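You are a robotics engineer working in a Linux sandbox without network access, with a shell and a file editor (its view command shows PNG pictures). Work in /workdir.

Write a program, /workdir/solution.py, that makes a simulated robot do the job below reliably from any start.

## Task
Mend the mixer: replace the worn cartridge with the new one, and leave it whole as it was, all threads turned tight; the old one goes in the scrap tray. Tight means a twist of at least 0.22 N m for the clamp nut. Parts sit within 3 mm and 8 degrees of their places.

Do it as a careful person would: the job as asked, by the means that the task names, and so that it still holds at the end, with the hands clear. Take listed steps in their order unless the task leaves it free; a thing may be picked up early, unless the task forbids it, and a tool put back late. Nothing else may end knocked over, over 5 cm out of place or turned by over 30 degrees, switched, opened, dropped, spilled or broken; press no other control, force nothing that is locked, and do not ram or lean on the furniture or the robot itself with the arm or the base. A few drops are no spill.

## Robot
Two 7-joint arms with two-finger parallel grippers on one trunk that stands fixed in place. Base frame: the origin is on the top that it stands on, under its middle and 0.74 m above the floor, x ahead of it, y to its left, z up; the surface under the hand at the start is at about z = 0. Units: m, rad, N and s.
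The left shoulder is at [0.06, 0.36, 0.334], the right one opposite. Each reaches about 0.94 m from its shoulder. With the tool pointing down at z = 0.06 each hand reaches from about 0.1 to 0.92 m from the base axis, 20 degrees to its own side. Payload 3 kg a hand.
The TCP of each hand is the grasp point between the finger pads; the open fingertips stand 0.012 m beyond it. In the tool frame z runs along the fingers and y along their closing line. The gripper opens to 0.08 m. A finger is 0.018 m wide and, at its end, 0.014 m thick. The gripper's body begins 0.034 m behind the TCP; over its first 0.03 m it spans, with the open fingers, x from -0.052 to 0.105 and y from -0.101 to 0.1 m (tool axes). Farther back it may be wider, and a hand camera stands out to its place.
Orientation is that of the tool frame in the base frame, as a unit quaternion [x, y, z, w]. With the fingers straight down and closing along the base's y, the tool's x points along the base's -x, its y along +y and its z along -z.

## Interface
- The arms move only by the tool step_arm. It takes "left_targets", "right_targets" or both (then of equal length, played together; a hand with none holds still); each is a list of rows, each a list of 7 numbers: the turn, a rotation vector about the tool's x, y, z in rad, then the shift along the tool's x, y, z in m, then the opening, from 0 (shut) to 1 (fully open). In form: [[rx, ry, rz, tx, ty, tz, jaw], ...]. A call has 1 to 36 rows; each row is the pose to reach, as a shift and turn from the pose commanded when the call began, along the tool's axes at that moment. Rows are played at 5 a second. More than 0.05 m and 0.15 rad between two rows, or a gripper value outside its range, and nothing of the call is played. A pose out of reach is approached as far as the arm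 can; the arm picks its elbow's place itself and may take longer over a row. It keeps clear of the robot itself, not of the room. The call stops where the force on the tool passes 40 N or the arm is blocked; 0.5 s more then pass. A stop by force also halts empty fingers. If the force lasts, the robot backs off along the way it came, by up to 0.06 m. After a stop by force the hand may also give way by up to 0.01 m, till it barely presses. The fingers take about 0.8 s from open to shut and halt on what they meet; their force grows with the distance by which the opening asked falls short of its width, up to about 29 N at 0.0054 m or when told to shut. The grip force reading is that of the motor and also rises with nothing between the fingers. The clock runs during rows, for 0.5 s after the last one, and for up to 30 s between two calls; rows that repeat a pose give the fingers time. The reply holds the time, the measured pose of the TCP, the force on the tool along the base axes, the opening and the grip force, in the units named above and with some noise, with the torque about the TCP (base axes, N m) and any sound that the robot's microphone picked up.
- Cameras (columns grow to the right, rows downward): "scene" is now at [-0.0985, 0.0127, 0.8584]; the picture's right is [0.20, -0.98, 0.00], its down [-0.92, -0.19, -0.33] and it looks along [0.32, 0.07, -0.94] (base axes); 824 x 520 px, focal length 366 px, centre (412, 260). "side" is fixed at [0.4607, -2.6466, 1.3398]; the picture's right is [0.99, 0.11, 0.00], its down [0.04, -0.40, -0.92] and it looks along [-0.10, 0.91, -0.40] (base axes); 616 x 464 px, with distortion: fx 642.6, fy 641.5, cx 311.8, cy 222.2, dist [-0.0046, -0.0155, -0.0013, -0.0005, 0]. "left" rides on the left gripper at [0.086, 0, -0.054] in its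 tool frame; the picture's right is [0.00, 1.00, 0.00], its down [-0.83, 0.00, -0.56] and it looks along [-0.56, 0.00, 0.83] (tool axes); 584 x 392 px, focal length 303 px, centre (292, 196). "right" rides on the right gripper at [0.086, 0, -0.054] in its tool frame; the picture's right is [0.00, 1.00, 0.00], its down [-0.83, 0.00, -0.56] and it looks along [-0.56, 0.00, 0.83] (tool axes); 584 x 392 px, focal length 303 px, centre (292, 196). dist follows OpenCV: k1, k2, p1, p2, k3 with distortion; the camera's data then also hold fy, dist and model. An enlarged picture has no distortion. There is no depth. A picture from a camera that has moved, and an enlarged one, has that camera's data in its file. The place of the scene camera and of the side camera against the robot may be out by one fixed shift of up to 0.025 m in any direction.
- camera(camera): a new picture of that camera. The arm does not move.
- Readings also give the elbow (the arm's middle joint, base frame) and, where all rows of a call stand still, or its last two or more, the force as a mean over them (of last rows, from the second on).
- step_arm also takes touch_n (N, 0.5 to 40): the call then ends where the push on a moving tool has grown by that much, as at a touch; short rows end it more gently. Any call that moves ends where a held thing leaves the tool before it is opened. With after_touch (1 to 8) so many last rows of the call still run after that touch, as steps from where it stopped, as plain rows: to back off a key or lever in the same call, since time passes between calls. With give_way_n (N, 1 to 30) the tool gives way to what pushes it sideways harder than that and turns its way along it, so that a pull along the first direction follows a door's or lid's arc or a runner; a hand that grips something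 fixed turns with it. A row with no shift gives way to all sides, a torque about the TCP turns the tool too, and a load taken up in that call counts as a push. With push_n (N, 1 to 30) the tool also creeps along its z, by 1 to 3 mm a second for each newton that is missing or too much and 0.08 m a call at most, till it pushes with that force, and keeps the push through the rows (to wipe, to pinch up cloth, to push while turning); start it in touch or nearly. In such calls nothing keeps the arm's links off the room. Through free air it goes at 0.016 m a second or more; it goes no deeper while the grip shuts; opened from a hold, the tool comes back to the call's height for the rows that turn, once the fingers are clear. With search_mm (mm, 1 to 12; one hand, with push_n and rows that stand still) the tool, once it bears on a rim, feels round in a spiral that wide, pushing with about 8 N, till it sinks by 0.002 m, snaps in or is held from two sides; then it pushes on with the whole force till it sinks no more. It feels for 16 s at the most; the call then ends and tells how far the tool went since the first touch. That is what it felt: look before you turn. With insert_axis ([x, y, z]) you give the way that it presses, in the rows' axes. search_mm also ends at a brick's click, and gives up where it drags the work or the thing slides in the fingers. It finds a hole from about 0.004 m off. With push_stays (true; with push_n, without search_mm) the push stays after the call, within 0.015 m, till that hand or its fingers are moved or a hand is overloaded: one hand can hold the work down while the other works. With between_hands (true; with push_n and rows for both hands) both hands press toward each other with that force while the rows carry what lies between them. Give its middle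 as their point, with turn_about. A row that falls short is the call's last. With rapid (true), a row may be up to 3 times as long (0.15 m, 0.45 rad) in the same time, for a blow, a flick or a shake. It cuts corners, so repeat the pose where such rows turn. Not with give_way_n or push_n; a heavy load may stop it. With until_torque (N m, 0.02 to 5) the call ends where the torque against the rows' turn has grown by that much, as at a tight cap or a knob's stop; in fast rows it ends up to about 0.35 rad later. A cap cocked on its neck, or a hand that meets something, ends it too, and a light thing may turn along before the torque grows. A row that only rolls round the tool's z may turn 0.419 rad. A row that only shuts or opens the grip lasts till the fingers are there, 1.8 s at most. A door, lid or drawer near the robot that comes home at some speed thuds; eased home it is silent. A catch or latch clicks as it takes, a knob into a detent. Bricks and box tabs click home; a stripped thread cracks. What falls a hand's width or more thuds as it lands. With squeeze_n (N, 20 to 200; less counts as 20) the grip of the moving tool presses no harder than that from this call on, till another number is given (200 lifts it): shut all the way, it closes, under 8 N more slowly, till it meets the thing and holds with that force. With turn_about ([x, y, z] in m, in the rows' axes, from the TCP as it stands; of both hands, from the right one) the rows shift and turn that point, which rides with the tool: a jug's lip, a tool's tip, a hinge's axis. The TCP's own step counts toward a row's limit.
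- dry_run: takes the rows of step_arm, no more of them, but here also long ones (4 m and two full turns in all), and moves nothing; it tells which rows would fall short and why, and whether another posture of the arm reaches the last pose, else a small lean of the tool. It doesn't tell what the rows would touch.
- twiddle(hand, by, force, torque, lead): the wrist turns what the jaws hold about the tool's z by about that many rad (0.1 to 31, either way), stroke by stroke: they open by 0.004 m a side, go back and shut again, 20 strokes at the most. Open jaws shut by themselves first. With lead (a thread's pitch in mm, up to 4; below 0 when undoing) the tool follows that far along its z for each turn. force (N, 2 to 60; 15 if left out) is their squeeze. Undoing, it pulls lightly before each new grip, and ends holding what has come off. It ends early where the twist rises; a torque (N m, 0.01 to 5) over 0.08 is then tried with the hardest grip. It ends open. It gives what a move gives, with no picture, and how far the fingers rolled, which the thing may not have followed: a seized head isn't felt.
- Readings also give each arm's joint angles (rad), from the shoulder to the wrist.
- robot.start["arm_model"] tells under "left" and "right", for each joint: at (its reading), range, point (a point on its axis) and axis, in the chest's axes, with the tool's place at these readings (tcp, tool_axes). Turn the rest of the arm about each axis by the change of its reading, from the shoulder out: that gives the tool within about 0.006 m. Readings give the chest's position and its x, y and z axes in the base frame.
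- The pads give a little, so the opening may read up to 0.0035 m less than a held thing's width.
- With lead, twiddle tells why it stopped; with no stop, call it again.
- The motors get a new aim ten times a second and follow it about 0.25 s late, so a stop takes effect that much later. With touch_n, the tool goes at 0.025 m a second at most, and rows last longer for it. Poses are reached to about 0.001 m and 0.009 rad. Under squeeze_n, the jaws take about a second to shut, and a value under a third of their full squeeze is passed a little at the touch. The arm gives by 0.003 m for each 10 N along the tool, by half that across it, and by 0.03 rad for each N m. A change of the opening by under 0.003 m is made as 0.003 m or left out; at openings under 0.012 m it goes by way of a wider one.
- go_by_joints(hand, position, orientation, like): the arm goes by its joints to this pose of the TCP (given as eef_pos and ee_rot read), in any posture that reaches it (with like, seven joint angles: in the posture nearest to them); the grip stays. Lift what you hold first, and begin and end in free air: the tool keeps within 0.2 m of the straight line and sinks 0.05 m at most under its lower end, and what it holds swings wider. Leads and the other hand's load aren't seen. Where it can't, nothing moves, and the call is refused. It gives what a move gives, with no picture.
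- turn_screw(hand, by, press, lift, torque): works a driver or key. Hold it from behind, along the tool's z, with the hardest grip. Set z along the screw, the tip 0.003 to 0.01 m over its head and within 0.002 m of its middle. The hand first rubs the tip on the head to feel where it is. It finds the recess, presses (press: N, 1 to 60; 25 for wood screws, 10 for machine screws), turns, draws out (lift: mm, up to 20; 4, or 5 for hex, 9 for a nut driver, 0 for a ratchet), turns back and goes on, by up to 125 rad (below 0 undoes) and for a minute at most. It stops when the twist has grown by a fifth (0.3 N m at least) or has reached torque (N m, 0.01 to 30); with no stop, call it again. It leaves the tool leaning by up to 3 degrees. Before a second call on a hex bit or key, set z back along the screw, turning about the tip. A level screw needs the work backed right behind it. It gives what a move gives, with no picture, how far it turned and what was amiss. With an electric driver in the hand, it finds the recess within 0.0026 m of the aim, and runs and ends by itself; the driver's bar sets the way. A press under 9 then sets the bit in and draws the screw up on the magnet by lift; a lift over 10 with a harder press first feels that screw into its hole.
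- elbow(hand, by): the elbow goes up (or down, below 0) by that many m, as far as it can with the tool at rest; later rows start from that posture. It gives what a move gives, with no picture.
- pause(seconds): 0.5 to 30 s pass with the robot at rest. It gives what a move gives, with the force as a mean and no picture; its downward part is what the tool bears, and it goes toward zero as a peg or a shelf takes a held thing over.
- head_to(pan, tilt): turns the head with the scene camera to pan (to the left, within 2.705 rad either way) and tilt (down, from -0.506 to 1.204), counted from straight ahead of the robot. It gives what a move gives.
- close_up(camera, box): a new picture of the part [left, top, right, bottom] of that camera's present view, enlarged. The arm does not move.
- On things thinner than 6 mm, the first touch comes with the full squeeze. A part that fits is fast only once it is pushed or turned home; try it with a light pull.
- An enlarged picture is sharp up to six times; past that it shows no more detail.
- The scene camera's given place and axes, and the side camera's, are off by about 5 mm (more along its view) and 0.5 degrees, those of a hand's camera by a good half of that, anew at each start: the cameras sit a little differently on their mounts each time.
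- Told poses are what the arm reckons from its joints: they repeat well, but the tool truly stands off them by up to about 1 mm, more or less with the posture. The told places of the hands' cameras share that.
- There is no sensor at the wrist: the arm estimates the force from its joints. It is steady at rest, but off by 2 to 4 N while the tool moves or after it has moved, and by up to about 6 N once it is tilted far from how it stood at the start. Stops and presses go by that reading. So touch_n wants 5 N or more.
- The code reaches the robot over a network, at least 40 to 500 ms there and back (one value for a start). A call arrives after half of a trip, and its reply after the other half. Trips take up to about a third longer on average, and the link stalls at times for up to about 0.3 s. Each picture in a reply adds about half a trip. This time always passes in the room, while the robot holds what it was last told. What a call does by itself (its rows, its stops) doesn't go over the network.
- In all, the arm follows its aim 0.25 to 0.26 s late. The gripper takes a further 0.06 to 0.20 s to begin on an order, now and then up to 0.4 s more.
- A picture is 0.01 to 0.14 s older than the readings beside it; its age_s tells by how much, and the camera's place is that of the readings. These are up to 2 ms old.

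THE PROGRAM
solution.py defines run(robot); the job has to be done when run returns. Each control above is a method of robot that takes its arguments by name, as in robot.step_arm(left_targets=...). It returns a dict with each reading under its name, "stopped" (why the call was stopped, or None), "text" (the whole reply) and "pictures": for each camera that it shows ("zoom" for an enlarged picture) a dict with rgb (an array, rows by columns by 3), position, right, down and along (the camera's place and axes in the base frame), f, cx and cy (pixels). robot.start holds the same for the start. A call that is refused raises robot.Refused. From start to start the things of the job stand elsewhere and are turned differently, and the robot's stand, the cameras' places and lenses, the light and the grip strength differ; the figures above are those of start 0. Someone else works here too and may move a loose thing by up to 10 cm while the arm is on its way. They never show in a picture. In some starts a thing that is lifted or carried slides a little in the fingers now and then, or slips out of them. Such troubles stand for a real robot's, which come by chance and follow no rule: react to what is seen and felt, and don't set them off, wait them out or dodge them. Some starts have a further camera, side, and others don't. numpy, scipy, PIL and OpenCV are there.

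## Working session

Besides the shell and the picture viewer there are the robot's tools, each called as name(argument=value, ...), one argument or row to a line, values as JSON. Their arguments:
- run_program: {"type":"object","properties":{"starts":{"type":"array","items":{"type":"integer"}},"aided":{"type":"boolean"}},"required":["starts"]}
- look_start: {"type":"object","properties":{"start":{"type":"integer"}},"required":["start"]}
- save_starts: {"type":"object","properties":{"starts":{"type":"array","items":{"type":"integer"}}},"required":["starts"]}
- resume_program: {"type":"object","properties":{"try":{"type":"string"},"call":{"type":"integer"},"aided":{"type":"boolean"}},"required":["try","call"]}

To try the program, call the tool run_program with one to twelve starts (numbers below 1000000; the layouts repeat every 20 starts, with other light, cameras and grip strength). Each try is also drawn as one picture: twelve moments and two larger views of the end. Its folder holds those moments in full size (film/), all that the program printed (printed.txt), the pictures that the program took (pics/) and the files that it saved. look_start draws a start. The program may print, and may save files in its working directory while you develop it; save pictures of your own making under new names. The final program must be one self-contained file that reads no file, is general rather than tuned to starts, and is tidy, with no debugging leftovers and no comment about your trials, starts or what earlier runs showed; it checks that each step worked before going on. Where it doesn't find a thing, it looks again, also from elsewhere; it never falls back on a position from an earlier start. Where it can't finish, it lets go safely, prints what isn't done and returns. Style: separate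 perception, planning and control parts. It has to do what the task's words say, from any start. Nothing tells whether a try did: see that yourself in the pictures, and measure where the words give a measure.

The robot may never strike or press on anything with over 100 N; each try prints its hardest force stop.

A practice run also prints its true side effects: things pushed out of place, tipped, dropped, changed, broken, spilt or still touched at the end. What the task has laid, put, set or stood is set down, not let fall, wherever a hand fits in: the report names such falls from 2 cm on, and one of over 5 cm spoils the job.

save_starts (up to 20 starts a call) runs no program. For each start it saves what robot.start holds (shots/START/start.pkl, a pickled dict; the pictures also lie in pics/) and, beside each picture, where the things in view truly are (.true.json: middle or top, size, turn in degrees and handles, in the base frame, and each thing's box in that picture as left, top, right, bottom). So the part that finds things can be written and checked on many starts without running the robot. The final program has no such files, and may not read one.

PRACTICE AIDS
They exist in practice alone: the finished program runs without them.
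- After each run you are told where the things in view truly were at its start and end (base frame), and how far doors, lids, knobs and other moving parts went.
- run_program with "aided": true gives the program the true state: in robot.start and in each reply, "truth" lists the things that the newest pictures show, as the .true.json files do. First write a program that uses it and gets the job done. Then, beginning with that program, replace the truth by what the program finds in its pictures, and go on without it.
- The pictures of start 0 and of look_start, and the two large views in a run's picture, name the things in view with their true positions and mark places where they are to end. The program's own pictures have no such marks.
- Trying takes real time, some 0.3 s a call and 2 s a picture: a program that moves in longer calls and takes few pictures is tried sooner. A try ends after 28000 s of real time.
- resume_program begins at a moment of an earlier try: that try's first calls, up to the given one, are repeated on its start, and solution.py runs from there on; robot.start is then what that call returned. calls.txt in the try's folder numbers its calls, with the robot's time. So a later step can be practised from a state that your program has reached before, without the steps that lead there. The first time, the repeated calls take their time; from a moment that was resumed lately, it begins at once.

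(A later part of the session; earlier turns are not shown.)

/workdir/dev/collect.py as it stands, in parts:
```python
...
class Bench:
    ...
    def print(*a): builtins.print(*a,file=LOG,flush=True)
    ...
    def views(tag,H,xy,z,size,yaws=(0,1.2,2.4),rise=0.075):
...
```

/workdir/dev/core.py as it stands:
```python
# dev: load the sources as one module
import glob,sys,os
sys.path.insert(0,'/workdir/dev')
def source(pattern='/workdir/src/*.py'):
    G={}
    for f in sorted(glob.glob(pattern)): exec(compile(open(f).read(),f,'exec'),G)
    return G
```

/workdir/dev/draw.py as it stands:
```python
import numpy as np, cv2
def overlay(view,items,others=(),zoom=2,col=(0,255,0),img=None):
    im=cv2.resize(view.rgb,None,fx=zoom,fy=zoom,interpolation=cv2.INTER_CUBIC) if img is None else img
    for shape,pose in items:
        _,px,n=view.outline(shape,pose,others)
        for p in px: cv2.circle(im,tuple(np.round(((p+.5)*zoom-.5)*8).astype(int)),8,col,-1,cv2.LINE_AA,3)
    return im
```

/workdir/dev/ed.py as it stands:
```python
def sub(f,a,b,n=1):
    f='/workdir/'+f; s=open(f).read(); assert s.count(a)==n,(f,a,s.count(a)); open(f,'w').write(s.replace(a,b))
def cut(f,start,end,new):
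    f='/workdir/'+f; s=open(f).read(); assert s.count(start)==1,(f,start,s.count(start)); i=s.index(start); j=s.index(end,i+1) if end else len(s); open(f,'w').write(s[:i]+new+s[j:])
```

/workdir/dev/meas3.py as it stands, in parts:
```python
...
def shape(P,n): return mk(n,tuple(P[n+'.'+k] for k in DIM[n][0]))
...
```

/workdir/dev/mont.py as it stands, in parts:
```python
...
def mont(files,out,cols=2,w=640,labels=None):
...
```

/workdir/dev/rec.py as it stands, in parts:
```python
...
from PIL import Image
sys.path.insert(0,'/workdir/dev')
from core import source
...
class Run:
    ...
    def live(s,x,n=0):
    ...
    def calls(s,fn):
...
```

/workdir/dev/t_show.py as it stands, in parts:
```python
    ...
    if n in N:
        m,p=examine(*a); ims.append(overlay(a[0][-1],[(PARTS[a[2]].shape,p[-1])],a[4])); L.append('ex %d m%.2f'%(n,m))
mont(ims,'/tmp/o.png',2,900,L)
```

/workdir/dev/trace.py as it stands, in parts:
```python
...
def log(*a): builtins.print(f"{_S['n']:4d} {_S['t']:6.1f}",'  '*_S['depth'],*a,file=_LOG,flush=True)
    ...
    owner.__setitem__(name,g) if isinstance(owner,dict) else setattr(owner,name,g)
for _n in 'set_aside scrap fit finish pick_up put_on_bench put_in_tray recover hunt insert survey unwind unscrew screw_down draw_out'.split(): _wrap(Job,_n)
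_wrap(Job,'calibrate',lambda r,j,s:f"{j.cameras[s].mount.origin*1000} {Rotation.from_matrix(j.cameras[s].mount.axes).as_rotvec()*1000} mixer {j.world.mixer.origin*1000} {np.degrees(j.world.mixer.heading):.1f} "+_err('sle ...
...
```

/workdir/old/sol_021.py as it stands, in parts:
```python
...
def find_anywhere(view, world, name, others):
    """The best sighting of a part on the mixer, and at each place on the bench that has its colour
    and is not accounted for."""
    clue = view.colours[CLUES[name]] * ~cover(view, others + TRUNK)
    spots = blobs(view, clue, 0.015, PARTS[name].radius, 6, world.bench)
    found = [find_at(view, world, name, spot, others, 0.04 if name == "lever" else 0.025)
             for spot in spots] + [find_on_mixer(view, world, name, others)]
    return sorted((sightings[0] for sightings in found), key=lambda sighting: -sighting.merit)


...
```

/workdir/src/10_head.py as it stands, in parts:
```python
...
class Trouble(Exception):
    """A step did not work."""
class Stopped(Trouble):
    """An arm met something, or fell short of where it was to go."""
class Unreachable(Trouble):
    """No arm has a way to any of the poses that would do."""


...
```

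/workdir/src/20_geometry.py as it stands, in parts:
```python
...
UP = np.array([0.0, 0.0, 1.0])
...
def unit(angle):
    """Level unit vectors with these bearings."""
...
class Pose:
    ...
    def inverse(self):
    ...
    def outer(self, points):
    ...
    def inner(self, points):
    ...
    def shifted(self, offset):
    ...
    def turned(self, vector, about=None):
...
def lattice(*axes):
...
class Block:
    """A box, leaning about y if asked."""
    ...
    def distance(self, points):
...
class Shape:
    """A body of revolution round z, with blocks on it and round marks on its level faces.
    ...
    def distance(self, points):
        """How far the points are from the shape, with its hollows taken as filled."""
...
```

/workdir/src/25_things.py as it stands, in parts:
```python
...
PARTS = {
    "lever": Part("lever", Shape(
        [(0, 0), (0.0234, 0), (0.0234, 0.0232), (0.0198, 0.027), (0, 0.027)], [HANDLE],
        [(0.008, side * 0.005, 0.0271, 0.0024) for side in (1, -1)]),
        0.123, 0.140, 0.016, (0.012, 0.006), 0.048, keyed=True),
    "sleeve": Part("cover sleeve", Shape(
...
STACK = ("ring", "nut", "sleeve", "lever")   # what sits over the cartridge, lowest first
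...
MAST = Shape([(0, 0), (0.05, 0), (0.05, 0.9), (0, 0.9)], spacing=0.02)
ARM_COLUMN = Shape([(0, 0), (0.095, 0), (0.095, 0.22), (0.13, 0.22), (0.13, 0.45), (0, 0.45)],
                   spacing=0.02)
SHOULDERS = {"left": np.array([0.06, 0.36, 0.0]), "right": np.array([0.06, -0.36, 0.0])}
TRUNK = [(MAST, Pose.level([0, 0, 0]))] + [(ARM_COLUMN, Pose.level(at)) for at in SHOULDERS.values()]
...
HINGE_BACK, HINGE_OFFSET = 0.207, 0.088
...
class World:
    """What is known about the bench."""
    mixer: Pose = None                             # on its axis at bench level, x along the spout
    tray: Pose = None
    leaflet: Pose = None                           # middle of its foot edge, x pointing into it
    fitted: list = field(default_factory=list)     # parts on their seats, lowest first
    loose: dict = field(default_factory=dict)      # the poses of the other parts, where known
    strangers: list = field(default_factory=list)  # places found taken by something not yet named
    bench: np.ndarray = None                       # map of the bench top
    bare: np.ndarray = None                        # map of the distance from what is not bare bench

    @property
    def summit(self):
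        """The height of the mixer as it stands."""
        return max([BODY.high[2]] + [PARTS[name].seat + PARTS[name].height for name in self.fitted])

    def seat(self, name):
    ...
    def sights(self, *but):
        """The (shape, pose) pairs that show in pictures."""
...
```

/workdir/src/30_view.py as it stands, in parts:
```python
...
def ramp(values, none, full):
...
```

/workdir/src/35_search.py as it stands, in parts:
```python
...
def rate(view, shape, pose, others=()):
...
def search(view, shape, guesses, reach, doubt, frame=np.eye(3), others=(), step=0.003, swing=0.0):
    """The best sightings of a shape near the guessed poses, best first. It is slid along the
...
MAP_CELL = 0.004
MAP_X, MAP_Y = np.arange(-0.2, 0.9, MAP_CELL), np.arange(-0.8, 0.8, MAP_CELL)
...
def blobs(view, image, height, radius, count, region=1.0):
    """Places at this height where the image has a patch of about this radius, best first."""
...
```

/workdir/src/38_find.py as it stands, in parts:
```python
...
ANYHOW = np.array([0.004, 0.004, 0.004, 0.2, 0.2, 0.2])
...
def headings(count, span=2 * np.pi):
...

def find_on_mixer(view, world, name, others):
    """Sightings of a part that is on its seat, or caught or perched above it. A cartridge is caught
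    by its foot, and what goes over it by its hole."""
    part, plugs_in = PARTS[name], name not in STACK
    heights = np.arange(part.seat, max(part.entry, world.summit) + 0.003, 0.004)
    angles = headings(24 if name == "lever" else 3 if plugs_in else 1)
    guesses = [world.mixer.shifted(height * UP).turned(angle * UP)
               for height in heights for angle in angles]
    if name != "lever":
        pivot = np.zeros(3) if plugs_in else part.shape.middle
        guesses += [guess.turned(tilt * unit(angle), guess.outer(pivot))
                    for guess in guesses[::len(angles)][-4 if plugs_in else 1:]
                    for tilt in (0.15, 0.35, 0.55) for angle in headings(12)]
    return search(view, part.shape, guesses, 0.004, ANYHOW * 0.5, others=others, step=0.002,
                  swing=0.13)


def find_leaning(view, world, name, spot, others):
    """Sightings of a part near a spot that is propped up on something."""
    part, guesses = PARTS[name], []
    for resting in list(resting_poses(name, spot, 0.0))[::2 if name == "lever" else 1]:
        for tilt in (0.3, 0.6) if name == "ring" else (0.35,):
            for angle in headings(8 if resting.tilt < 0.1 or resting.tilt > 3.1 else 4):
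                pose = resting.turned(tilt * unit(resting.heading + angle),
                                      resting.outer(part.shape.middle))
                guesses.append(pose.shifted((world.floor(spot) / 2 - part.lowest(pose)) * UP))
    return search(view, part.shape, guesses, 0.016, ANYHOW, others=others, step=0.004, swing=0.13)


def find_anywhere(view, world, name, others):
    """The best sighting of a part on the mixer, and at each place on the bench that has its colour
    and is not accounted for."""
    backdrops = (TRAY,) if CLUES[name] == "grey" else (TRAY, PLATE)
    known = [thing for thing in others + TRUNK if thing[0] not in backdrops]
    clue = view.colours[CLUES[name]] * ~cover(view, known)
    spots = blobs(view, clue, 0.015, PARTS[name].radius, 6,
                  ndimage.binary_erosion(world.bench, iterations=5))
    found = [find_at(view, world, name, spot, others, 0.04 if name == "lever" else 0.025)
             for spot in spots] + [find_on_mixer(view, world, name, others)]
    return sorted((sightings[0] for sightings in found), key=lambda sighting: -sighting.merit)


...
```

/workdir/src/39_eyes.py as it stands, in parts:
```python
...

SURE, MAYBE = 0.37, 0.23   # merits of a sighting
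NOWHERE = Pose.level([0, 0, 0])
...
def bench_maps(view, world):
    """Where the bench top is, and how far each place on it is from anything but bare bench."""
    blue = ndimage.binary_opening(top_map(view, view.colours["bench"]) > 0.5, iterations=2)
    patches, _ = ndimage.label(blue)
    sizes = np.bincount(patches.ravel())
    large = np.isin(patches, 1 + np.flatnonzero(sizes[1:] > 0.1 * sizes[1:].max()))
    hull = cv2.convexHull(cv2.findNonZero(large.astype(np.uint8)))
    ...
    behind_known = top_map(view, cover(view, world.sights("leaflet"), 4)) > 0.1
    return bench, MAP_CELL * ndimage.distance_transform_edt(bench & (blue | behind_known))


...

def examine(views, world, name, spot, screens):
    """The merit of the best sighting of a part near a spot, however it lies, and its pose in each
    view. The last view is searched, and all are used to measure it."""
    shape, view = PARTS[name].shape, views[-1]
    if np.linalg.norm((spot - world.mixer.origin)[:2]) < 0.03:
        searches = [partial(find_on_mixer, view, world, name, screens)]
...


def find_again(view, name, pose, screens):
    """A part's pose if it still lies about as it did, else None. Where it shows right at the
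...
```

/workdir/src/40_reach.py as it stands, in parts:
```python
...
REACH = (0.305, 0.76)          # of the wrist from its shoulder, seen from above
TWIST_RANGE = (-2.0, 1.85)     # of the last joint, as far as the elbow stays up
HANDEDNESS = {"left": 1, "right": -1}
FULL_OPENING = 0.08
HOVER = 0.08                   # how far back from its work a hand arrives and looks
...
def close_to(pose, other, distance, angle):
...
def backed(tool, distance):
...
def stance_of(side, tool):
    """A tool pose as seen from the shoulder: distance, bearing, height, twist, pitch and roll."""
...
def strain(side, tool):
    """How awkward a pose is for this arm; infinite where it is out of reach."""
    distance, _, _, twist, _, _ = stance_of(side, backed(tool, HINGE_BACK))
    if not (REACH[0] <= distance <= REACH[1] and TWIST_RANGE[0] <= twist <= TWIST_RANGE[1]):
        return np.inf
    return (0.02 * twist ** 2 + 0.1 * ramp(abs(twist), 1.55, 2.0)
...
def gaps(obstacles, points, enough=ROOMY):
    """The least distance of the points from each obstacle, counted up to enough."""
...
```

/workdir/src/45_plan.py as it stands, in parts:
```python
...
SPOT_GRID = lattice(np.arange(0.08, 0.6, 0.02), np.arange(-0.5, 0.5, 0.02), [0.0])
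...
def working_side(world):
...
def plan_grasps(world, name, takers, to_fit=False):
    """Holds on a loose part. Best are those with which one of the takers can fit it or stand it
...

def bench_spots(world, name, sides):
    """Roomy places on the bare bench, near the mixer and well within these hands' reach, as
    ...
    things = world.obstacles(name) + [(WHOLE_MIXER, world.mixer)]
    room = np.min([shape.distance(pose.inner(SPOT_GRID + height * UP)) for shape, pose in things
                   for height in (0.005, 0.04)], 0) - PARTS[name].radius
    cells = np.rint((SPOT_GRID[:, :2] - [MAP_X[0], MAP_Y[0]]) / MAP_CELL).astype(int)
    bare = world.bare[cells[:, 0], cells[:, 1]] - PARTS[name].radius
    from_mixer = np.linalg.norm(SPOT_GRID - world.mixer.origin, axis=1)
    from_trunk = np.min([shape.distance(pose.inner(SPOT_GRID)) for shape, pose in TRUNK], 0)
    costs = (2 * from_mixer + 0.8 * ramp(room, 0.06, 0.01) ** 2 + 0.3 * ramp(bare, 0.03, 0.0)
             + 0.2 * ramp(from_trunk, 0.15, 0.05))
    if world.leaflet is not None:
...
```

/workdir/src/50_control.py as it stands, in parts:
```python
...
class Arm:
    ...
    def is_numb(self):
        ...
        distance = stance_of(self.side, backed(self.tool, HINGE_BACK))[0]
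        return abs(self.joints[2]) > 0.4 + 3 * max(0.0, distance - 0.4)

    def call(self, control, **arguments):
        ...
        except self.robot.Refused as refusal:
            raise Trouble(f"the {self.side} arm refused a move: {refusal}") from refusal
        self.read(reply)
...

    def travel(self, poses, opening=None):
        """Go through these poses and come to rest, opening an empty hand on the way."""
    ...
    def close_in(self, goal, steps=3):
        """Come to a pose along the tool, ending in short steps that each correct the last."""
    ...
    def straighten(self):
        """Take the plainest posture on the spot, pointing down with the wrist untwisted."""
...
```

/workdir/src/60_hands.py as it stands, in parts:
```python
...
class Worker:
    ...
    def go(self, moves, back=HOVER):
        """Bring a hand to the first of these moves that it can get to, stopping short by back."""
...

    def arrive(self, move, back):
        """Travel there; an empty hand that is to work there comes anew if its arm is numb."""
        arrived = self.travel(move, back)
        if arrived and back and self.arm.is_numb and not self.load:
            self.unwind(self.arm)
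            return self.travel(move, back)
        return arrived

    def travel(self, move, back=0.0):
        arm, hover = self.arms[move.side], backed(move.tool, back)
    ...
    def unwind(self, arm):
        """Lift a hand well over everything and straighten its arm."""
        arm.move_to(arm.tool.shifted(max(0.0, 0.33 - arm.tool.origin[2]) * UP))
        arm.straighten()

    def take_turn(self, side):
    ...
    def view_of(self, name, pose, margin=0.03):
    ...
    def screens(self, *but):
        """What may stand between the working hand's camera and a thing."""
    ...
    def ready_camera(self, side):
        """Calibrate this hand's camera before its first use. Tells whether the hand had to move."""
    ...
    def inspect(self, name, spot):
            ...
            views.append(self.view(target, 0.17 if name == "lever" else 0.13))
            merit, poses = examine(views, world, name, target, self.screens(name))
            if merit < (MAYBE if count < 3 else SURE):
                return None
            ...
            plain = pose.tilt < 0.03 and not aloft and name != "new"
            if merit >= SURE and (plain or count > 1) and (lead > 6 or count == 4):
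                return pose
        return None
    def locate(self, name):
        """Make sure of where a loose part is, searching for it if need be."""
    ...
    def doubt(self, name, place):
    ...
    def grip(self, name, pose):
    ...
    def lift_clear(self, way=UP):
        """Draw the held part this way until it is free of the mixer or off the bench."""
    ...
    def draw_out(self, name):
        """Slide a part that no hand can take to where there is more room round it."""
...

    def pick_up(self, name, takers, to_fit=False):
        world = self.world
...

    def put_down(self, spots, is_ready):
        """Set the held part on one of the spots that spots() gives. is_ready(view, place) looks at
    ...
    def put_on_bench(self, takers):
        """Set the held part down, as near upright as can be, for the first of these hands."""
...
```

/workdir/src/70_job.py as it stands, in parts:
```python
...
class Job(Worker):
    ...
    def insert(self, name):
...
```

```bash
cd /workdir && grep -v dry_run runs/030_start35/log.txt | grep -B14 -A14 'REFUSED' | cut -c1-210 | head -50; grep dry_run runs/030_start35/log.txt | tail -3 | cut -c1-200; cat dev/fallen.py dev/t_drag.py
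```

```text
 650 1019.1        = examine sleeve 1 m0.22 at[213.  214.8  32.4] tilt 91 ERR~[-39.5  46.2 -89.9] (true tilt 36)
 650 1019.1      = inspect None
 650 1019.1      > inspect sleeve [236.5 151.6 111.9]
 652 1025.3        = go right [236.5 151.6 248.5] twist,pitch,roll [-19.  -0.   0.] q -0.13 1.14 1.67
 653 1025.3        = examine sleeve 1 m0.21 at[233.3 151.2  92.1] tilt 11 ERR~[ -7.6  -4.  -14.2] (true tilt 36)
 653 1025.3      = inspect None
 653 1025.3      > inspect sleeve [  2.7 290.9  27. ]
 655 1032.1        = go right [144.1 149.5 231. ] twist,pitch,roll [-54.  -0.   0.] q -0.01 1.22 1.69
 656 1032.1        = examine sleeve 1 m0.25 at[-10.6 293.4  35.6] tilt 110 ERR~[-257.   123.5  -91.8] (true tilt 36)
 662 1043.1        = go right [-83.7 207.8 185.2] twist,pitch,roll [59. -0.  0.] q 0.63 0.99 1.39
 663 1043.1        = examine sleeve 2 m0.17 at[ -6.7 290.5  38.1] tilt 112 ERR~[-252.6  120.7  -89.7] (true tilt 36)
 663 1043.1      = inspect None
 663 1043.1      > survey
 673 1043.1        > unwind
 675 1054.0          REFUSED go_by_joints it found no way there; nothing moved
 675 1054.0          !! unwind the right arm refused a move: it found no way there; nothing moved
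 675 1054.0  > recover
 676 1055.5  > set_aside sleeve
 676 1055.5    > hunt sleeve [302.4 169.8 183.9]
1066 1055.5      !! go no hand gets there
1066 1055.5  > recover
1067 1214.0  > set_aside sleeve
1067 1214.0    > hunt sleeve [302.4 169.8 183.9]
1457 1214.0      !! go no hand gets there
1457 1214.0  > recover
1458 1372.0  > set_aside sleeve
1458 1372.0    > hunt sleeve [302.4 169.8 183.9]
1848 1372.0      !! go no hand gets there
1848 1372.0  > recover
--
2630 1692.1  > recover
2631 1855.1  > set_aside sleeve
2631 1855.1    > hunt sleeve [302.4 169.8 183.9]
3021 1855.1      !! go no hand gets there
3021 1855.1  > recover
3022 2017.9  > set_aside sleeve
3022 2017.9    > hunt sleeve [302.4 169.8 183.9]
3412 2017.9      !! go no hand gets there
3412 2017.9  > recover
3413 2182.4  > set_aside sleeve
3413 2182.4    > hunt sleeve [302.4 169.8 183.9]
3803 2182.4      !! go no hand gets there
3803 2182.4  > recover
3809 2349.4  > unwind
3811 2353.2    REFUSED go_by_joints it found no way there; nothing moved
3811 2353.2    !! unwind the right arm refused a move: it found no way there; nothing moved
3807 2349.4  . dry_run   (row 4: the arm would meet the other arm; short by 0.046 m and 0.087 rad; another posture of the arm reaches t
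3808 2349.4  . dry_run   (row 4: the arm would meet the other arm; short by 0.006 m and 0.0 rad; another posture of the arm reaches the
3809 2349.4  . dry_run   (row 4: the arm would meet the other arm; short by 0.02 m and 0.017 rad; another posture of the arm reaches th
from worlds import *
import pickle,os,collections,sys
def parked(s):
    f=f'/tmp/park{s}.pkl'; W=world_of(s)
    if os.path.exists(f): P=pickle.load(open(f,'rb'))
    else:
        P={}; V=world_of(s); now=rest_move('right').tool
        for n in STACK[::-1]:
            m=next(plan_removals(V,'right',n,now)); held=m.tool.inverse()@V.seat(n); V.fitted.remove(n)
            p=next(plan_puts(V,'right',n,held,bench_spots(V,n,{'right'}),m.tool)); V.loose[n]=p.tool@held; now=p.tool
            P[n]=(V.loose[n].origin,V.loose[n].axes)
        pickle.dump(P,open(f,'wb'))
    return W,{n:Pose(*v) for n,v in P.items()}
def case(seed):
    rng=np.random.default_rng(seed); s=int(rng.integers(20)); W,P=parked(s)
    n=['lever','sleeve','nut','ring','old','new'][rng.integers(6)]
    order=['new',*STACK]
    if n=='old': W.fitted=[]; W.loose.update(P)
    else:
        k=order.index(n); W.fitted=order[:k]; W.loose.pop('new'); W.loose.update({m:P[m] for m in order[k+1:]}); W.loose['old']=W.tray.shifted(.004*UP)
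    A=attitudes(n); ai=rng.choice(len(A),p={'lever':[.35,.35,.15,.15],'old':[.1,.9],'new':[.1,.9],'ring':[.8,.2]}.get(n,[.35,.3,.35]))
    ob=W.obstacles(); sh=PARTS[n].shape
    def free(p): return gaps(ob,p.outer(cloud(sh))+.0002*UP).min()>0
    while True:
        spot=W.mixer.origin+rng.uniform(.04,.22)*unit(rng.uniform(0,6.3)); p=Pose(np.zeros(3),turn(rng.uniform(0,6.3)*UP)@A[ai][0]); mid=p.outer(sh.middle)
        p=p.shifted([spot[0]-mid[0],spot[1]-mid[1],W.floor(spot)-PARTS[n].lowest(p)])
        if free(p): break
    if rng.random()<.6:
        d=unit(rng.uniform(0,6.3))
        if n!='lever' and 1<p.tilt<2: d=np.cross(UP,p.axes[:,2])*rng.choice([-1,1])
        for k in range(int(rng.uniform(0,.15)/.002)):
            q=p.shifted(.002*d)
            if not free(q) or W.floor(q.outer(sh.middle))!=W.floor(p.outer(sh.middle)): break
            p=q
    W.loose[n]=p
    return s,W,n,ai
names={id(v.shape):k for k,v in PARTS.items()}; names.update({id(v):k for k,v in G.items() if isinstance(v,Shape)})
def near(W,n):
    ob=W.obstacles(n); g=gaps(ob,W.loose[n].outer(cloud(PARTS[n].shape)),.035); return ' '.join(f"{names[id(ob[i][0])][:7]}{g[i]*1000:.0f}" for i in np.argsort(g) if g[i]<.035)
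from fallen import *
from t_shove import cramp
def plan_drags(world,name):
    shape,pose=PARTS[name].shape,world.loose[name]; pts=pose.outer(cloud(shape)); ob=world.obstacles(name); offers=[]
    top=pts[pts[:,2]>pts[:,2].max()-(0.0015 if name!='lever' else .008)]; lifted=pts[::3]+0.002*UP; now=gaps(ob,lifted); c0=cramp(world,name,pose)
    for way in unit(headings(16)):
        for length in (.08,.05,.025):
            swept=np.vstack([lifted+s*length*way for s in (.1,.25,.5,.75,1)])
            if (gaps(ob,swept)>=np.minimum(now,0.002)-0.001).all(): break
        else: continue
        gain=cramp(world,name,pose.shifted(length*way))-c0
        if gain>-.05: continue
        lead=top[np.argmax(top@way)]; mid=np.r_[top.mean(0)[:2],top[:,2].max()]
        for share in (0,.5,1.):
          at=mid+share*(lead-mid)
          for yaw in headings(16):
            for pitch in (0,-.25,-.45,.4,.8,1.1):
                axes=tool_axes(yaw,pitch); tips=fingers(0.0).points@axes.T
                low=tips[tips[:,2]<tips[:,2].min()+.001].mean(0); tool=Pose(at-low,axes)
                for side in SHOULDERS:
                    st=max(strain(side,tool),strain(side,tool.shifted(length*way)))
                    if st<np.inf: offers.append((gain+.1*abs(pitch)+.2*share+st+.1*(side=='left'),(Move(side,tool,0.0),length*way)))
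    def sur(o):
        m,shift=o
        c=crowding_of(ob,m)
        if c==np.inf: return c
        return .3*(c+sum(crowding_of(ob,replace(m,tool=m.tool.shifted(s*shift)),hand_cloud) for s in (.5,1.0)))
    return cheapest_first(offers,sur)
if __name__=='__main__':
  for line in open(sys.argv[1]):
    if ' of ' in line: continue
    seed=int(line.split()[0]); s,W,n,ai=case(seed); out=''; t0=time.time()
    for k in range(3):
        o=next(plan_drags(W,n),None)
        if o is None: out+='X'; break
        p=W.loose[n].shifted(o[1]); p=p.shifted((W.floor(p.outer(PARTS[n].shape.middle))-PARTS[n].lowest(p))*UP); W.loose[n]=p; out+='s'
        if next(plan_grasps(W,n,['right'],n!='old'),None): out+='G'; break
    print(out.ljust(5),f'{time.time()-t0:.0f}s',line.strip(),'mixer',W.mixer.origin[:2]*1000,flush=True)
```

```bash
cd /workdir && grep -n "world.bench\|\.bench\b" src/*.py; grep -n "SURE + MAYBE" src/*.py; python3 - <<'E'
import glob,re,numpy as np
out=[]
for f in glob.glob('/workdir/runs/0[23]*/log.txt'):
    for l in open(f):
        m=re.search(r'= go (left|right) \[([^\]]*)\] twist,pitch,roll \[([^\]]*)\]',l)
        if m:
            p=np.array(m[2].split(),float)/1000; t=np.array(m[3].split(),float); s=1 if m[1]=='left' else -1
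            az=np.arctan2(p[1]-s*.36,p[0]-.06)*-s
            if az>1.5: out.append((round(az,2),m[1],(p*1000).round().tolist(),t.tolist(),f.split('/')[-2]))
for o in sorted(out)[::max(1,len(out)//40)]: print(o)
E
```

```text
src/38_find.py:108:                  ndimage.binary_erosion(world.bench, iterations=5))
src/60_hands.py:143:        world.bench, world.bare = bench_maps(view, world)
src/39_eyes.py:116:    return best_of(found, (SURE + MAYBE) / 2 if unmoved else SURE)
src/39_eyes.py:133:    pose = best_of([best], (SURE + MAYBE) / 2)
(np.float64(1.51), 'right', [76.0, -74.0, 49.0], [74.0, 40.0, 0.0], '028_start16')
(np.float64(1.52), 'right', [75.0, -72.0, 51.0], [77.0, 40.0, 0.0], '021_start16')
(np.float64(1.53), 'right', [77.0, 106.0, 106.0], [-2.0, -0.0, 0.0], '029_start7')
(np.float64(1.53), 'right', [79.0, 156.0, 24.0], [-70.0, -14.0, 0.0], '029_start3')
(np.float64(1.53), 'right', [80.0, 140.0, 14.0], [-2.0, 0.0, 0.0], '022_start8')
(np.float64(1.53), 'right', [80.0, 140.0, 14.0], [1.0, 0.0, -0.0], '022_start8')
(np.float64(1.53), 'right', [82.0, 153.0, 24.0], [-70.0, -14.0, 0.0], '026_start3')
(np.float64(1.54), 'right', [80.0, 197.0, 19.0], [-2.0, -12.0, 0.0], '028_start1')
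(np.float64(1.55), 'right', [71.0, 148.0, 100.0], [-1.0, -0.0, 0.0], '026_start3')
(np.float64(1.55), 'right', [71.0, 148.0, 100.0], [-1.0, -0.0, 0.0], '029_start3')
(np.float64(1.55), 'right', [72.0, 150.0, 240.0], [-24.0, -0.0, 0.0], '030_start35')
(np.float64(1.55), 'right', [72.0, 151.0, 240.0], [-24.0, -0.0, 0.0], '022_start15')
(np.float64(1.55), 'right', [72.0, 151.0, 240.0], [-24.0, -0.0, 0.0], '022_start15')
(np.float64(1.55), 'right', [72.0, 151.0, 240.0], [-24.0, -0.0, 0.0], '022_start15')
(np.float64(1.82), 'right', [-87.0, 211.0, 171.0], [37.0, -0.0, 0.0], '030_start35')
(np.float64(1.82), 'right', [-84.0, 208.0, 185.0], [59.0, -0.0, 0.0], '030_start35')
(np.float64(1.82), 'right', [-83.0, 208.0, 185.0], [59.0, -0.0, 0.0], '030_start35')
(np.float64(1.83), 'right', [-93.0, 212.0, 171.0], [37.0, -0.0, 0.0], '030_start35')
(np.float64(1.84), 'right', [-101.0, 229.0, 171.0], [60.0, -0.0, 0.0], '030_start35')
(np.float64(1.84), 'right', [-100.0, 216.0, 186.0], [61.0, -0.0, 0.0], '030_start35')
```

```bash
cd /workdir && cat > /tmp/e.py <<'E'
import sys; sys.path.insert(0,'/workdir/dev')
from ed import *
# reach: not round the back of the mast
sub('src/40_reach.py','''TWIST_RANGE = (-2.0, 1.85)     # of the last joint, as far as the elbow stays up
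''','''TWIST_RANGE = (-2.0, 1.85)     # of the last joint, as far as the elbow stays up
INWARD = 1.6                   # the bearing from a shoulder past which the wrist is behind the mast
''')
sub('src/40_reach.py','''    distance, _, _, twist, _, _ = stance_of(side, backed(tool, HINGE_BACK))
    if not (REACH[0] <= distance <= REACH[1] and TWIST_RANGE[0] <= twist <= TWIST_RANGE[1]):
''','''    distance, azimuth, _, twist, _, _ = stance_of(side, backed(tool, HINGE_BACK))
    if not (REACH[0] <= distance <= REACH[1] and TWIST_RANGE[0] <= twist <= TWIST_RANGE[1]
            and -HANDEDNESS[side] * azimuth <= INWARD):
''')
# the arms' feet
sub('src/25_things.py','''ARM_COLUMN = Shape([(0, 0), (0.095, 0), (0.095, 0.22), (0.13, 0.22), (0.13, 0.45), (0, 0.45)],
                   spacing=0.02)''','''ARM_COLUMN = Shape([(0, 0), (0.095, 0), (0.095, 0.22), (0.13, 0.22), (0.13, 0.45), (0, 0.45)],
                   [Block((-0.16, -0.095, 0), (0, 0.095, 0.06))], spacing=0.02)''')
sub('src/39_eyes.py','''    """Where the bench top is, and how far each place on it is from anything but bare bench."""''',
 '''    """Where on the bench a part can lie, and how far each place is from anything but bare bench."""''')
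sub('src/39_eyes.py','''    return bench, MAP_CELL * ndimage.distance_transform_edt(bench & (blue | behind_known))''',
'''    off_trunk = distance_from(TRUNK, lattice(MAP_X, MAP_Y, [0.01])).reshape(bench.shape) > 0
    return (ndimage.binary_erosion(bench, iterations=5) & off_trunk,
            MAP_CELL * ndimage.distance_transform_edt(bench & (blue | behind_known)))''')
sub('src/38_find.py','''    spots = blobs(view, clue, 0.015, PARTS[name].radius, 6,
                  ndimage.binary_erosion(world.bench, iterations=5))''','''    spots = blobs(view, clue, 0.015, PARTS[name].radius, 6, world.bench)''')
sub('src/25_things.py',"# map of the bench top","# map of where parts can lie")
sub('src/45_plan.py','''    room = np.min([shape.distance(pose.inner(SPOT_GRID + height * UP)) for shape, pose in things
                   for height in (0.005, 0.04)], 0) - PARTS[name].radius
''','''    room = np.minimum(*(distance_from(things, SPOT_GRID + height * UP)
                        for height in (0.005, 0.04))) - PARTS[name].radius
''')
sub('src/45_plan.py','''    from_trunk = np.min([shape.distance(pose.inner(SPOT_GRID)) for shape, pose in TRUNK], 0)
''','')
sub('src/45_plan.py','ramp(from_trunk, 0.15, 0.05)','ramp(distance_from(TRUNK, SPOT_GRID), 0.15, 0.05)')
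# merits
sub('src/39_eyes.py','SURE, MAYBE = 0.37, 0.23   # merits of a sighting','SURE, LIKELY, MAYBE = 0.37, 0.3, 0.23   # merits of a sighting')
sub('src/39_eyes.py','(SURE + MAYBE) / 2','LIKELY',2)
sub('src/60_hands.py','if merit < (MAYBE if count < 3 else SURE):','if merit < (MAYBE if count < 3 else LIKELY):')
sub('src/60_hands.py','''            if merit >= SURE and (plain or count > 1) and (lead > 6 or count == 4):
''','''            is_sure = count > 2 or (merit >= SURE and (plain or count > 1))
            if is_sure and (lead > 6 or count == 4):
''')
# hanging parts
cut('src/38_find.py','def find_on_mixer','def find_leaning','''def find_on_mixer(view, world, name, others):
    """Sightings of a part that is on its seat, or caught, perched or hanging above it."""
    part, plugs_in = PARTS[name], name not in STACK
    heights = np.arange(part.seat, max(part.entry, world.summit) + 0.003, 0.004)
    angles = headings(24 if name == "lever" else 3 if plugs_in else 1)
    guesses = [world.mixer.shifted(height * UP).turned(angle * UP)
               for height in heights for angle in angles]
    if name != "lever":
        guesses += [guess.turned(tilt * unit(angle))
                    for guess in guesses[::len(angles)][-4 if plugs_in else 1:]
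                    for tilt in (0.15, 0.35, 0.55, 0.75) for angle in headings(12)]
    return search(view, part.shape, guesses, 0.0075, ANYHOW * 0.5, others=others, step=0.0025,
                  swing=0.13)


''')
# postures
cut('src/60_hands.py','    def arrive','    def travel','''    def arrive(self, move, back):
        """Travel there. An empty hand comes anew if its arm has got numb on the way."""
        arrived = self.travel(move, back)
        if arrived and self.arm.is_numb and not self.load:
            self.unwind(self.arm)
            return self.travel(move, back)
        return arrived

''')
sub('src/50_control.py','> 0.4 + 3 * max(0.0, distance - 0.4)','> np.interp(distance, (0.4, 0.6), (0.4, 1.0))')
sub('src/50_control.py','raise Trouble(f"the {self.side} arm refused','raise Unreachable(f"the {self.side} arm refused')
sub('src/60_hands.py','''        arm.straighten()
''','''        with suppress(Unreachable):
            arm.straighten()
''')
sub('src/10_head.py','"""No arm has a way to any of the poses that would do."""','"""There is no way for an arm to get where it would have to be."""')
# making room
cut('src/60_hands.py','    def pick_up','    def put_down','''    def move_neighbour(self, name):
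        """Take the nearest other part away from one that it hems in."""
        world, takers = self.world, [working_side(self.world)]
        for other in plan_clearance(world, name):
            with suppress(Unreachable):
                self.locate(other)
                place = world.loose[other].origin * [1, 1, 0]
                if self.take(other, takers):
                    world.strangers.append(place)
                    self.put_on_bench(takers)
                return
        raise Trouble(f"no hand gets at the {PARTS[name].title}")

    def take(self, name, takers, to_fit=False):
        """Go to a loose part and lift it, if it is still where it was. Tells whether that was so."""
        pose = self.world.loose[name]
        move = self.go(plan_grasps(self.world, name, takers, to_fit))
        if self.ready_camera(move.side):
            return self.take(name, takers, to_fit)
        seen = find_again(self.view_of(name, pose), name, pose, self.screens(name))
        self.doubt(name, pose.outer(PARTS[name].shape.middle))
        if seen is None or not close_to(seen, pose, 0.012, 0.25):
            return False
        self.arm.close_in(seen @ pose.inverse() @ move.tool)
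        self.grip(name, seen)
        self.lift_clear(UP if seen.origin[2] > 0.06 else -move.tool.axes[:, 2])
        return True

    def pick_up(self, name, takers, to_fit=False):
        """Find a loose part and take it, making room for the hand if need be."""
        for _ in range(7):
            self.locate(name)
            with suppress(Unreachable):
                if self.take(name, takers, to_fit):
                    return
                continue
            try:
                self.draw_out(name)
            except Unreachable:
                self.move_neighbour(name)
        raise Trouble(f"there is no getting hold of the {PARTS[name].title}")

''')
sub('src/45_plan.py','def bench_spots(','''def plan_clearance(world, name):
    """The loose parts near enough to this one to keep a hand from it, the nearest first."""
    others = [other for other in world.loose if other != name]
    room = gaps([(PARTS[other].shape, world.loose[other]) for other in others],
                world.loose[name].outer(PARTS[name].shape.points), 0.1)
    return [other for gap, other in sorted(zip(room, others)) if gap < 0.1]


def bench_spots(''')
E
python3 /tmp/e.py; sed -n '/^class Pose/,/^class Block/p' src/20_geometry.py; tail -40 src/20_geometry.py
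```

```text
class Pose:
    origin: np.ndarray
    axes: np.ndarray

    @staticmethod
    def level(origin, heading=0.0):
        return Pose(np.array(origin, float), turn(heading * UP))

    @property
    def heading(self):
        return bearing(self.axes[:, 0])

    @property
    def tilt(self):
        return float(np.arccos(np.clip(self.axes[2, 2], -1, 1)))

    def __matmul__(self, other):
        return Pose(self.outer(other.origin), self.axes @ other.axes)

    def inverse(self):
        return Pose(-self.origin @ self.axes, self.axes.T)

    def outer(self, points):
        return self.origin + np.asarray(points) @ self.axes.T

    def inner(self, points):
        return (np.asarray(points) - self.origin) @ self.axes

    def shifted(self, offset):
        return Pose(self.origin + offset, self.axes)

    def turned(self, vector, about=None):
        about = self.origin if about is None else about
        rotation = turn(vector)
        return Pose(about + rotation @ (self.origin - about), rotation @ self.axes)


def crossing(starts, rays, low, high):
    """Where rays enter and leave a box, as shares of their length."""
    rays = np.where(np.abs(rays) < 1e-9, 1e-9, rays)
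    first, second = (low - starts) / rays, (high - starts) / rays
    return (np.maximum(np.minimum(first, second).max(-1), 0.0),
            np.minimum(np.maximum(first, second).min(-1), 1.0))


def outside(beyond):
    """The signed distance to a box or a post, from how far points lie beyond each of its faces."""
    return np.linalg.norm(np.maximum(beyond, 0), axis=-1) + np.minimum(beyond.max(-1), 0)


def spread(low, high, spacing):
    """Evenly spaced values in the middles of the pieces between low and high."""
    count = max(1, int(np.linalg.norm(np.subtract(high, low)) / spacing))
    return low + np.multiply.outer((np.arange(count) + 0.5) / count, np.subtract(high, low))


def lattice(*axes):
    return np.stack(np.meshgrid(*axes, indexing="ij"), -1).reshape(-1, len(axes)).astype(float)


class Block:
            cosine = (r0 + (r1 - r0) / (z1 - z0) * (eye[2] - z0)) / (np.hypot(*eye[:2]) + 1e-6)
            for sign in (1, -1) if abs(cosine) < 1 else ():
                out = unit(bearing(eye) + sign * np.arccos(cosine))
                start, end = r0 * out + z0 * UP, r1 * out + z1 * UP
                points = spread(start, end, self.spacing)
                yield points, np.tile((end - start) / np.linalg.norm(end - start), (len(points), 1))

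    def outline(self, eye):
        """Points on the edges that show from the eye, and the edges' directions there."""
        points, tangents = stacked([(self.points, self.tangents), *self.contours(eye)])
        shown = ~self.hides(points, eye)
        return points[shown], tangents[shown]

    def hides(self, points, eye):
        """Which of these points the shape hides from the eye, all in its own frame."""
        hidden = np.zeros(len(points), bool)
        for block in self.blocks:
            hidden |= block.hides(points, eye)
        if self.sides:
            (_, foot), (radius, top) = self.profile.min(0), self.profile.max(0)
            enter, leave = crossing(points, eye - points, np.array([-radius, -radius, foot]),
                                    np.array([radius, radius, top]))
            met = np.flatnonzero(enter < leave)
            shares = enter[met, None] + (leave - enter)[met, None] * np.linspace(0, 1, 28) ** 1.5
            steps = points[met, None] + shares[..., None] * (eye - points[met])[:, None]
            section, corner = self.section
            column = np.rint((np.hypot(steps[..., 0], steps[..., 1]) - corner[0]) / self.GRAIN)
            row = np.rint((steps[..., 2] - corner[1]) / self.GRAIN)
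            hidden[met] |= section[row.astype(int),
                                   np.minimum(column.astype(int), section.shape[1] - 1)].any(1)
        return hidden

    def distance(self, points):
        """How far the points are from the shape, with its hollows taken as filled."""
        gaps = [block.distance(points) for block in self.blocks]
        radii = np.hypot(points[:, 0], points[:, 1])
        gaps += [outside(np.stack([radii - max(r0, r1),
                                   np.abs(points[:, 2] - (z0 + z1) / 2) - (z1 - z0) / 2], -1))
                 for (r0, z0), (r1, z1) in self.sides if z1 > z0]
        return np.min(gaps, 0)
```

```bash
cd /workdir && cat > /tmp/e.py <<'E'
import sys; sys.path.insert(0,'/workdir/dev')
from ed import *
sub('src/50_control.py','raise Unreachable(f"the {self.side} arm refused','raise Stopped(f"the {self.side} arm refused')
sub('src/60_hands.py','''        with suppress(Unreachable):
            arm.straighten()''','''        with suppress(Stopped):
            arm.straighten()''')
sub('src/10_head.py','"""There is no way for an arm to get where it would have to be."""','"""No arm has a way to any of the poses that would do."""')
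cut('src/60_hands.py','    def move_neighbour','    def put_down','''    def make_room(self, name):
        """Draw a part that no hand can take into the open, or else take a neighbour away from it."""
        world, takers = self.world, [working_side(self.world)]
        with suppress(Unreachable):
            return self.draw_out(name)
        for other in neighbours(world, name):
            self.locate(other)
            place = world.loose[other].origin * [1, 1, 0]
            with suppress(Unreachable):
                self.try_to_take(other, takers)
            if self.load:
                world.strangers.append(place)
                return self.put_on_bench(takers)
        raise Trouble(f"no hand gets at the {PARTS[name].title}")

    def try_to_take(self, name, takers, to_fit=False):
        """Go to a loose part and lift it, if it is still where it was."""
        pose = self.world.loose[name]
        move = self.go(plan_grasps(self.world, name, takers, to_fit))
        if self.ready_camera(move.side):
            move = self.go([move])
        seen = find_again(self.view_of(name, pose), name, pose, self.screens(name))
        self.doubt(name, pose.outer(PARTS[name].shape.middle))
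        if seen is not None and close_to(seen, pose, 0.012, 0.25):
            self.arm.close_in(seen @ pose.inverse() @ move.tool)
            self.grip(name, seen)
            self.lift_clear(UP if seen.origin[2] > 0.06 else -move.tool.axes[:, 2])

    def pick_up(self, name, takers, to_fit=False):
        for _ in range(7):
            self.locate(name)
            try:
                self.try_to_take(name, takers, to_fit)
            except Unreachable:
                self.make_room(name)
            if self.load:
                return
        raise Trouble(f"there is no getting hold of the {PARTS[name].title}")

''')
sub('src/45_plan.py','def plan_clearance(','def neighbours(')
open('/workdir/src/20_geometry.py','a').write('''

def distance_from(things, points):
    """How far each point is from the nearest of these (shape, pose) pairs."""
    return np.min([shape.distance(pose.inner(points)) for shape, pose in things], 0)
''')
sub('dev/trace.py',"screw_down draw_out'","screw_down draw_out make_room'")
E
python3 /tmp/e.py; ./build.sh dev/trace.py; cd dev; cat > /tmp/t.py <<'E'
import sys; sys.path.insert(0,'/workdir/dev')
from rec import *
import time
for run in ['030_start35','030_start38','028_start12','030_start28','025_start0','025_start4']:
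    r=Run(run); k=0
    for n,a,truth in r.calls('examine'):
        if np.linalg.norm((a[3]-a[1].mixer.origin)[:2])<.03:
            t0=time.time(); m,p=examine(*a); t=truth.get(a[2],{})
            print(run,n,a[2],len(a[0]),'m%.2f'%m,p[-1].outer(PARTS[a[2]].shape.middle)*1000,'tilt %.0f'%np.degrees(p[-1].tilt),'true',t.get('centre'),t.get('tilt'),'%.1fs'%(time.time()-t0),flush=True); k+=1
            if k>5: break
E
python3 /tmp/t.py
```

```text
2407 solution.py
030_start35 96 sleeve 1 m0.37 [243.4 154.8 120.6] tilt 37 true [0.244, 0.155, 0.122] 36 3.6s
030_start35 134 sleeve 1 m0.41 [244.6 156.2 112.6] tilt 41 true [0.244, 0.155, 0.122] 36 3.6s
030_start35 197 sleeve 1 m0.35 [242.5 154.1 122.3] tilt 31 true [0.244, 0.155, 0.122] 36 3.8s
030_start35 200 sleeve 2 m0.38 [244.3 153.8 122.4] tilt 35 true [0.244, 0.155, 0.122] 36 4.1s
030_start35 347 sleeve 1 m0.38 [244.5 157.3 112.5] tilt 40 true [0.244, 0.155, 0.122] 36 3.5s
030_start35 410 sleeve 1 m0.35 [242.6 154.8 119.2] tilt 42 true [0.244, 0.155, 0.122] 36 3.6s
030_start38 191 old 1 m0.28 [278.8  84.5 117.1] tilt 29 true [0.312, -0.04, 0.019] 90 1.9s
030_start38 194 old 2 m0.18 [263.   95.6 129.4] tilt 29 true [0.312, -0.04, 0.019] 90 2.3s
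030_start38 203 old 1 m0.29 [264.4  88.2 125.4] tilt 31 true [0.312, -0.04, 0.019] 90 1.8s
030_start38 206 old 2 m0.20 [288.9  84.5 133.4] tilt 20 true [0.312, -0.04, 0.019] 90 2.1s
030_start38 212 old 1 m0.28 [282.9  80.3 126.2] tilt 31 true [0.312, -0.04, 0.019] 90 1.7s
030_start38 215 old 2 m0.20 [268.2  96.6 120.9] tilt 30 true [0.312, -0.04, 0.019] 90 1.9s
028_start12 58 sleeve 1 m0.67 [282.2  98.6 105.3] tilt 1 true [0.282, 0.1, 0.105] 0 3.5s
028_start12 61 sleeve 2 m0.36 [283.1  97.7 106.6] tilt 1 true [0.282, 0.1, 0.105] 0 3.8s
028_start12 80 sleeve 3 m0.65 [282.6  99.7 105.1] tilt 1 true [0.282, 0.1, 0.105] 0 4.2s
028_start12 102 sleeve 1 m0.69 [281.6  97.3 107.2] tilt 1 true [0.282, 0.1, 0.105] 0 3.3s
028_start12 105 sleeve 2 m0.33 [281.1  99.  107.1] tilt 0 true [0.282, 0.1, 0.105] 0 3.9s
028_start12 109 sleeve 3 m0.46 [283.2  98.1 106.5] tilt 0 true [0.282, 0.1, 0.105] 0 4.3s
025_start0 137 nut 1 m0.72 [281.6  -0.6 107.2] tilt 1 true [0.282, 0.0, 0.107] 0 3.4s
025_start0 140 nut 2 m0.34 [281.1  -0.2 107.3] tilt 2 true [0.282, 0.0, 0.107] 0 3.7s
025_start0 159 nut 3 m0.58 [281.    1.4 106.9] tilt 1 true [0.282, 0.0, 0.107] 0 3.6s
025_start4 153 nut 1 m0.30 [276.2  94.2 106.3] tilt 20 true [0.246, -0.31, 0.024] 90 3.2s
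025_start4 156 nut 2 m0.13 [284.6  96.5 104.1] tilt 43 true [0.246, -0.31, 0.024] 90 3.5s
```

```bash
cd /workdir/dev; cat > /tmp/t.py <<'E'
import sys; sys.path.insert(0,'/workdir/dev')
from rec import *
from draw import overlay; from mont import mont
ims=[];L=[]
for run,N in [('028_start12',61),('030_start38',188)]:
    r=Run(run)
    for n,a,truth in r.calls('examine'):
        if n==N:
            m,p=examine(*a); sh=PARTS[a[2]].shape
            for v,q in zip(a[0],p):
                s=rate(v,sh,q,a[4]); print(run,'m%.2f e%.2f c%.2f s%.2f'%(s.merit,s.edges,s.colour,s.shown))
                if run.startswith('028'): ims.append(overlay(v,[(sh,q)],a[4])); L.append('m%.2f'%s.merit)
mont(ims,'/tmp/o.png',2,700,L)
E
python3 /tmp/t.py
```

```text
028_start12 m0.00 e0.00 c0.50 s0.00
028_start12 m0.66 e0.66 c1.00 s0.90
030_start38 m0.10 e0.34 c1.00 s0.07
030_start38 m0.61 e0.61 c0.96 s0.78
030_start38 m0.38 e0.38 c0.96 s0.87
```

View /tmp/o.png

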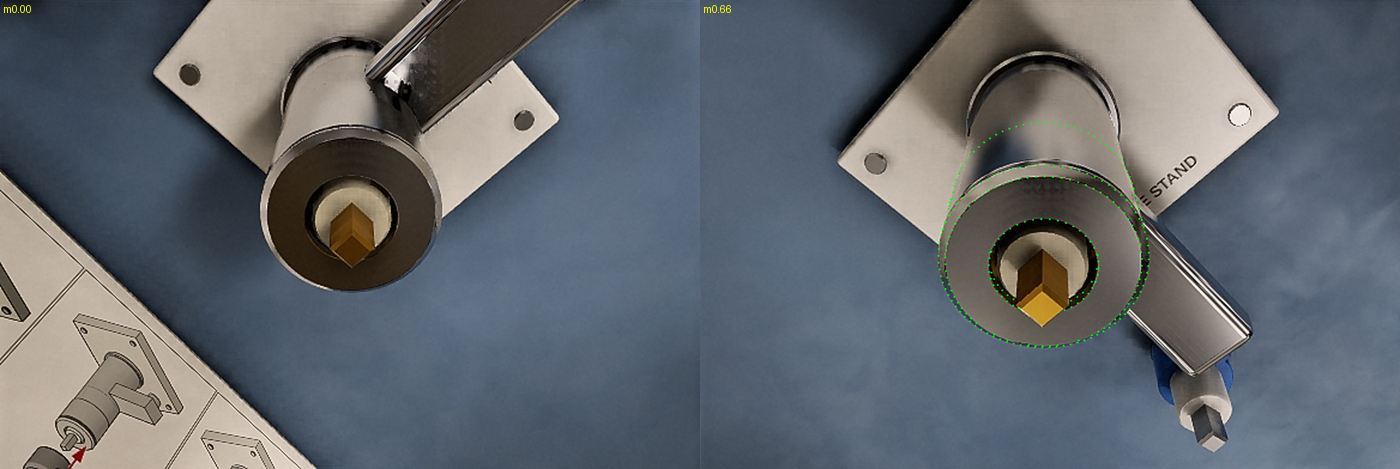

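```bash
cd /workdir && python3 - <<'E'
import sys; sys.path.insert(0,'/workdir/dev')
from ed import *
sub('src/60_hands.py','merit, poses = examine(views, world, name, target, self.screens(name))','merit, poses = examine(views, world, name, target)')
sub('src/39_eyes.py','def examine(views, world, name, spot, screens):','def examine(views, world, name, spot):')
sub('src/39_eyes.py','    shape, view = PARTS[name].shape, views[-1]\n','    shape, view, screens = PARTS[name].shape, views[-1], world.sights(name)\n')
sub('dev/t_show.py',"m,p=examine(*a); ims.append(overlay(a[0][-1],[(PARTS[a[2]].shape,p[-1])],a[4]))","m,p=examine(*a[:4]); ims.append(overlay(a[0][-1],[(PARTS[a[2]].shape,p[-1])],a[1].sights(a[2])))")
E
cd dev; cat > t_exam.py <<'E'
from rec import *
runs=sorted(os.path.basename(os.path.dirname(f)) for f in glob.glob('/workdir/runs/*/rec.pkl'))
runs=[r for r in runs if r[:3] in sys.argv[2].split(',')][int(sys.argv[1])::2]
for run in runs:
    r=Run(run); k=0
    for x in r.rec:
        if x['fn']=='examine' and len(x['args'][0])>1 and k<14:
            a=r.live(x['args']); k+=1; t=x['truth'].get(a[2],{})
            m,p=examine(*a[:4]); P=p[-1]; err=np.linalg.norm(P.outer(PARTS[a[2]].shape.middle)-t.get('centre',np.zeros(3)))*1000
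            print(run,x['n'],a[2],len(a[0]),'%.2f'%m,'%.0f'%err,'%.0f'%np.degrees(P.tilt),t.get('tilt'),flush=True)
E
export OMP_NUM_THREADS=1; (python3 t_exam.py 0 025,028,030 > /tmp/ex0.txt 2>&1 &); timeout 560 python3 t_exam.py 1 025,028,030 > /tmp/ex1.txt 2>&1; cat /tmp/ex[01].txt | wc -l
```

```text
105
```

```bash
sleep 45; cat /tmp/ex[01].txt | awk '{ok=($6<22)?"ok ":"BAD"; print ok,$3,$4,$5,$6,$7,$8,$1,$2}' | sort -k1,1 -k4,4n | awk '$1=="BAD" || $4<0.5' | column -t | head -70
```

```text
bash: column: command not found
```

```bash
cat /tmp/ex[01].txt | awk '{ok=($6<22)?"ok ":"BAD"; print ok,$3,$4,$5,$6,$7,$8,$1,$2}' | sort -k1,1 -k4,4n | awk '$1=="BAD" || $4<0.5' | head -70; cat /tmp/ex[01].txt | wc -l
```

```text
BAD ring 2 0.06 586 70 131 030_start28 189
BAD old 2 0.10 758 92 26 025_start7 782
BAD nut 2 0.13 416 43 90 025_start4 156
BAD sleeve 3 0.14 97 180 36 030_start35 341
BAD old 2 0.18 182 29 90 030_start38 194
BAD old 2 0.19 185 19 90 030_start38 215
BAD old 2 0.19 23 31 0 025_start6 456
BAD sleeve 2 0.19 293 111 36 030_start35 80
BAD old 2 0.20 171 20 90 030_start38 206
BAD old 2 0.20 22 30 0 025_start6 609
BAD old 2 0.20 31 20 0 025_start6 600
BAD sleeve 2 0.20 104 96 36 030_start35 70
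BAD old 2 0.21 32 31 0 025_start6 534
BAD sleeve 2 0.21 718 68 36 030_start35 443
BAD sleeve 3 0.22 93 111 36 030_start35 127
BAD sleeve 3 0.24 443 72 180 025_start5 567
BAD sleeve 2 0.26 89 91 36 030_start35 108
BAD sleeve 2 0.28 442 87 180 025_start5 559
BAD sleeve 2 0.32 96 88 36 030_start35 335
BAD lever 3 0.34 275 149 0 030_start30 493
BAD lever 2 0.36 275 148 0 030_start30 486
ok  old 3 0.14 17 30 0 025_start6 248
ok  old 2 0.19 17 31 0 025_start6 417
ok  old 2 0.19 17 31 0 025_start6 507
ok  old 2 0.21 18 31 0 025_start6 330
ok  old 2 0.21 18 31 0 025_start6 561
ok  old 2 0.21 18 32 0 025_start6 229
ok  old 2 0.22 18 31 0 025_start6 291
ok  old 2 0.22 18 31 0 025_start6 378
ok  ring 2 0.31 1 0 0 025_start0 215
ok  ring 3 0.37 1 0 0 025_start0 222
ok  lever 2 0.40 15 122 50 025_start4 46
ok  lever 2 0.46 1 90 90 030_start27 513
ok  old 2 0.49 3 90 90 025_start0 256
ok  old 3 0.49 4 90 90 030_start38 188
133
```

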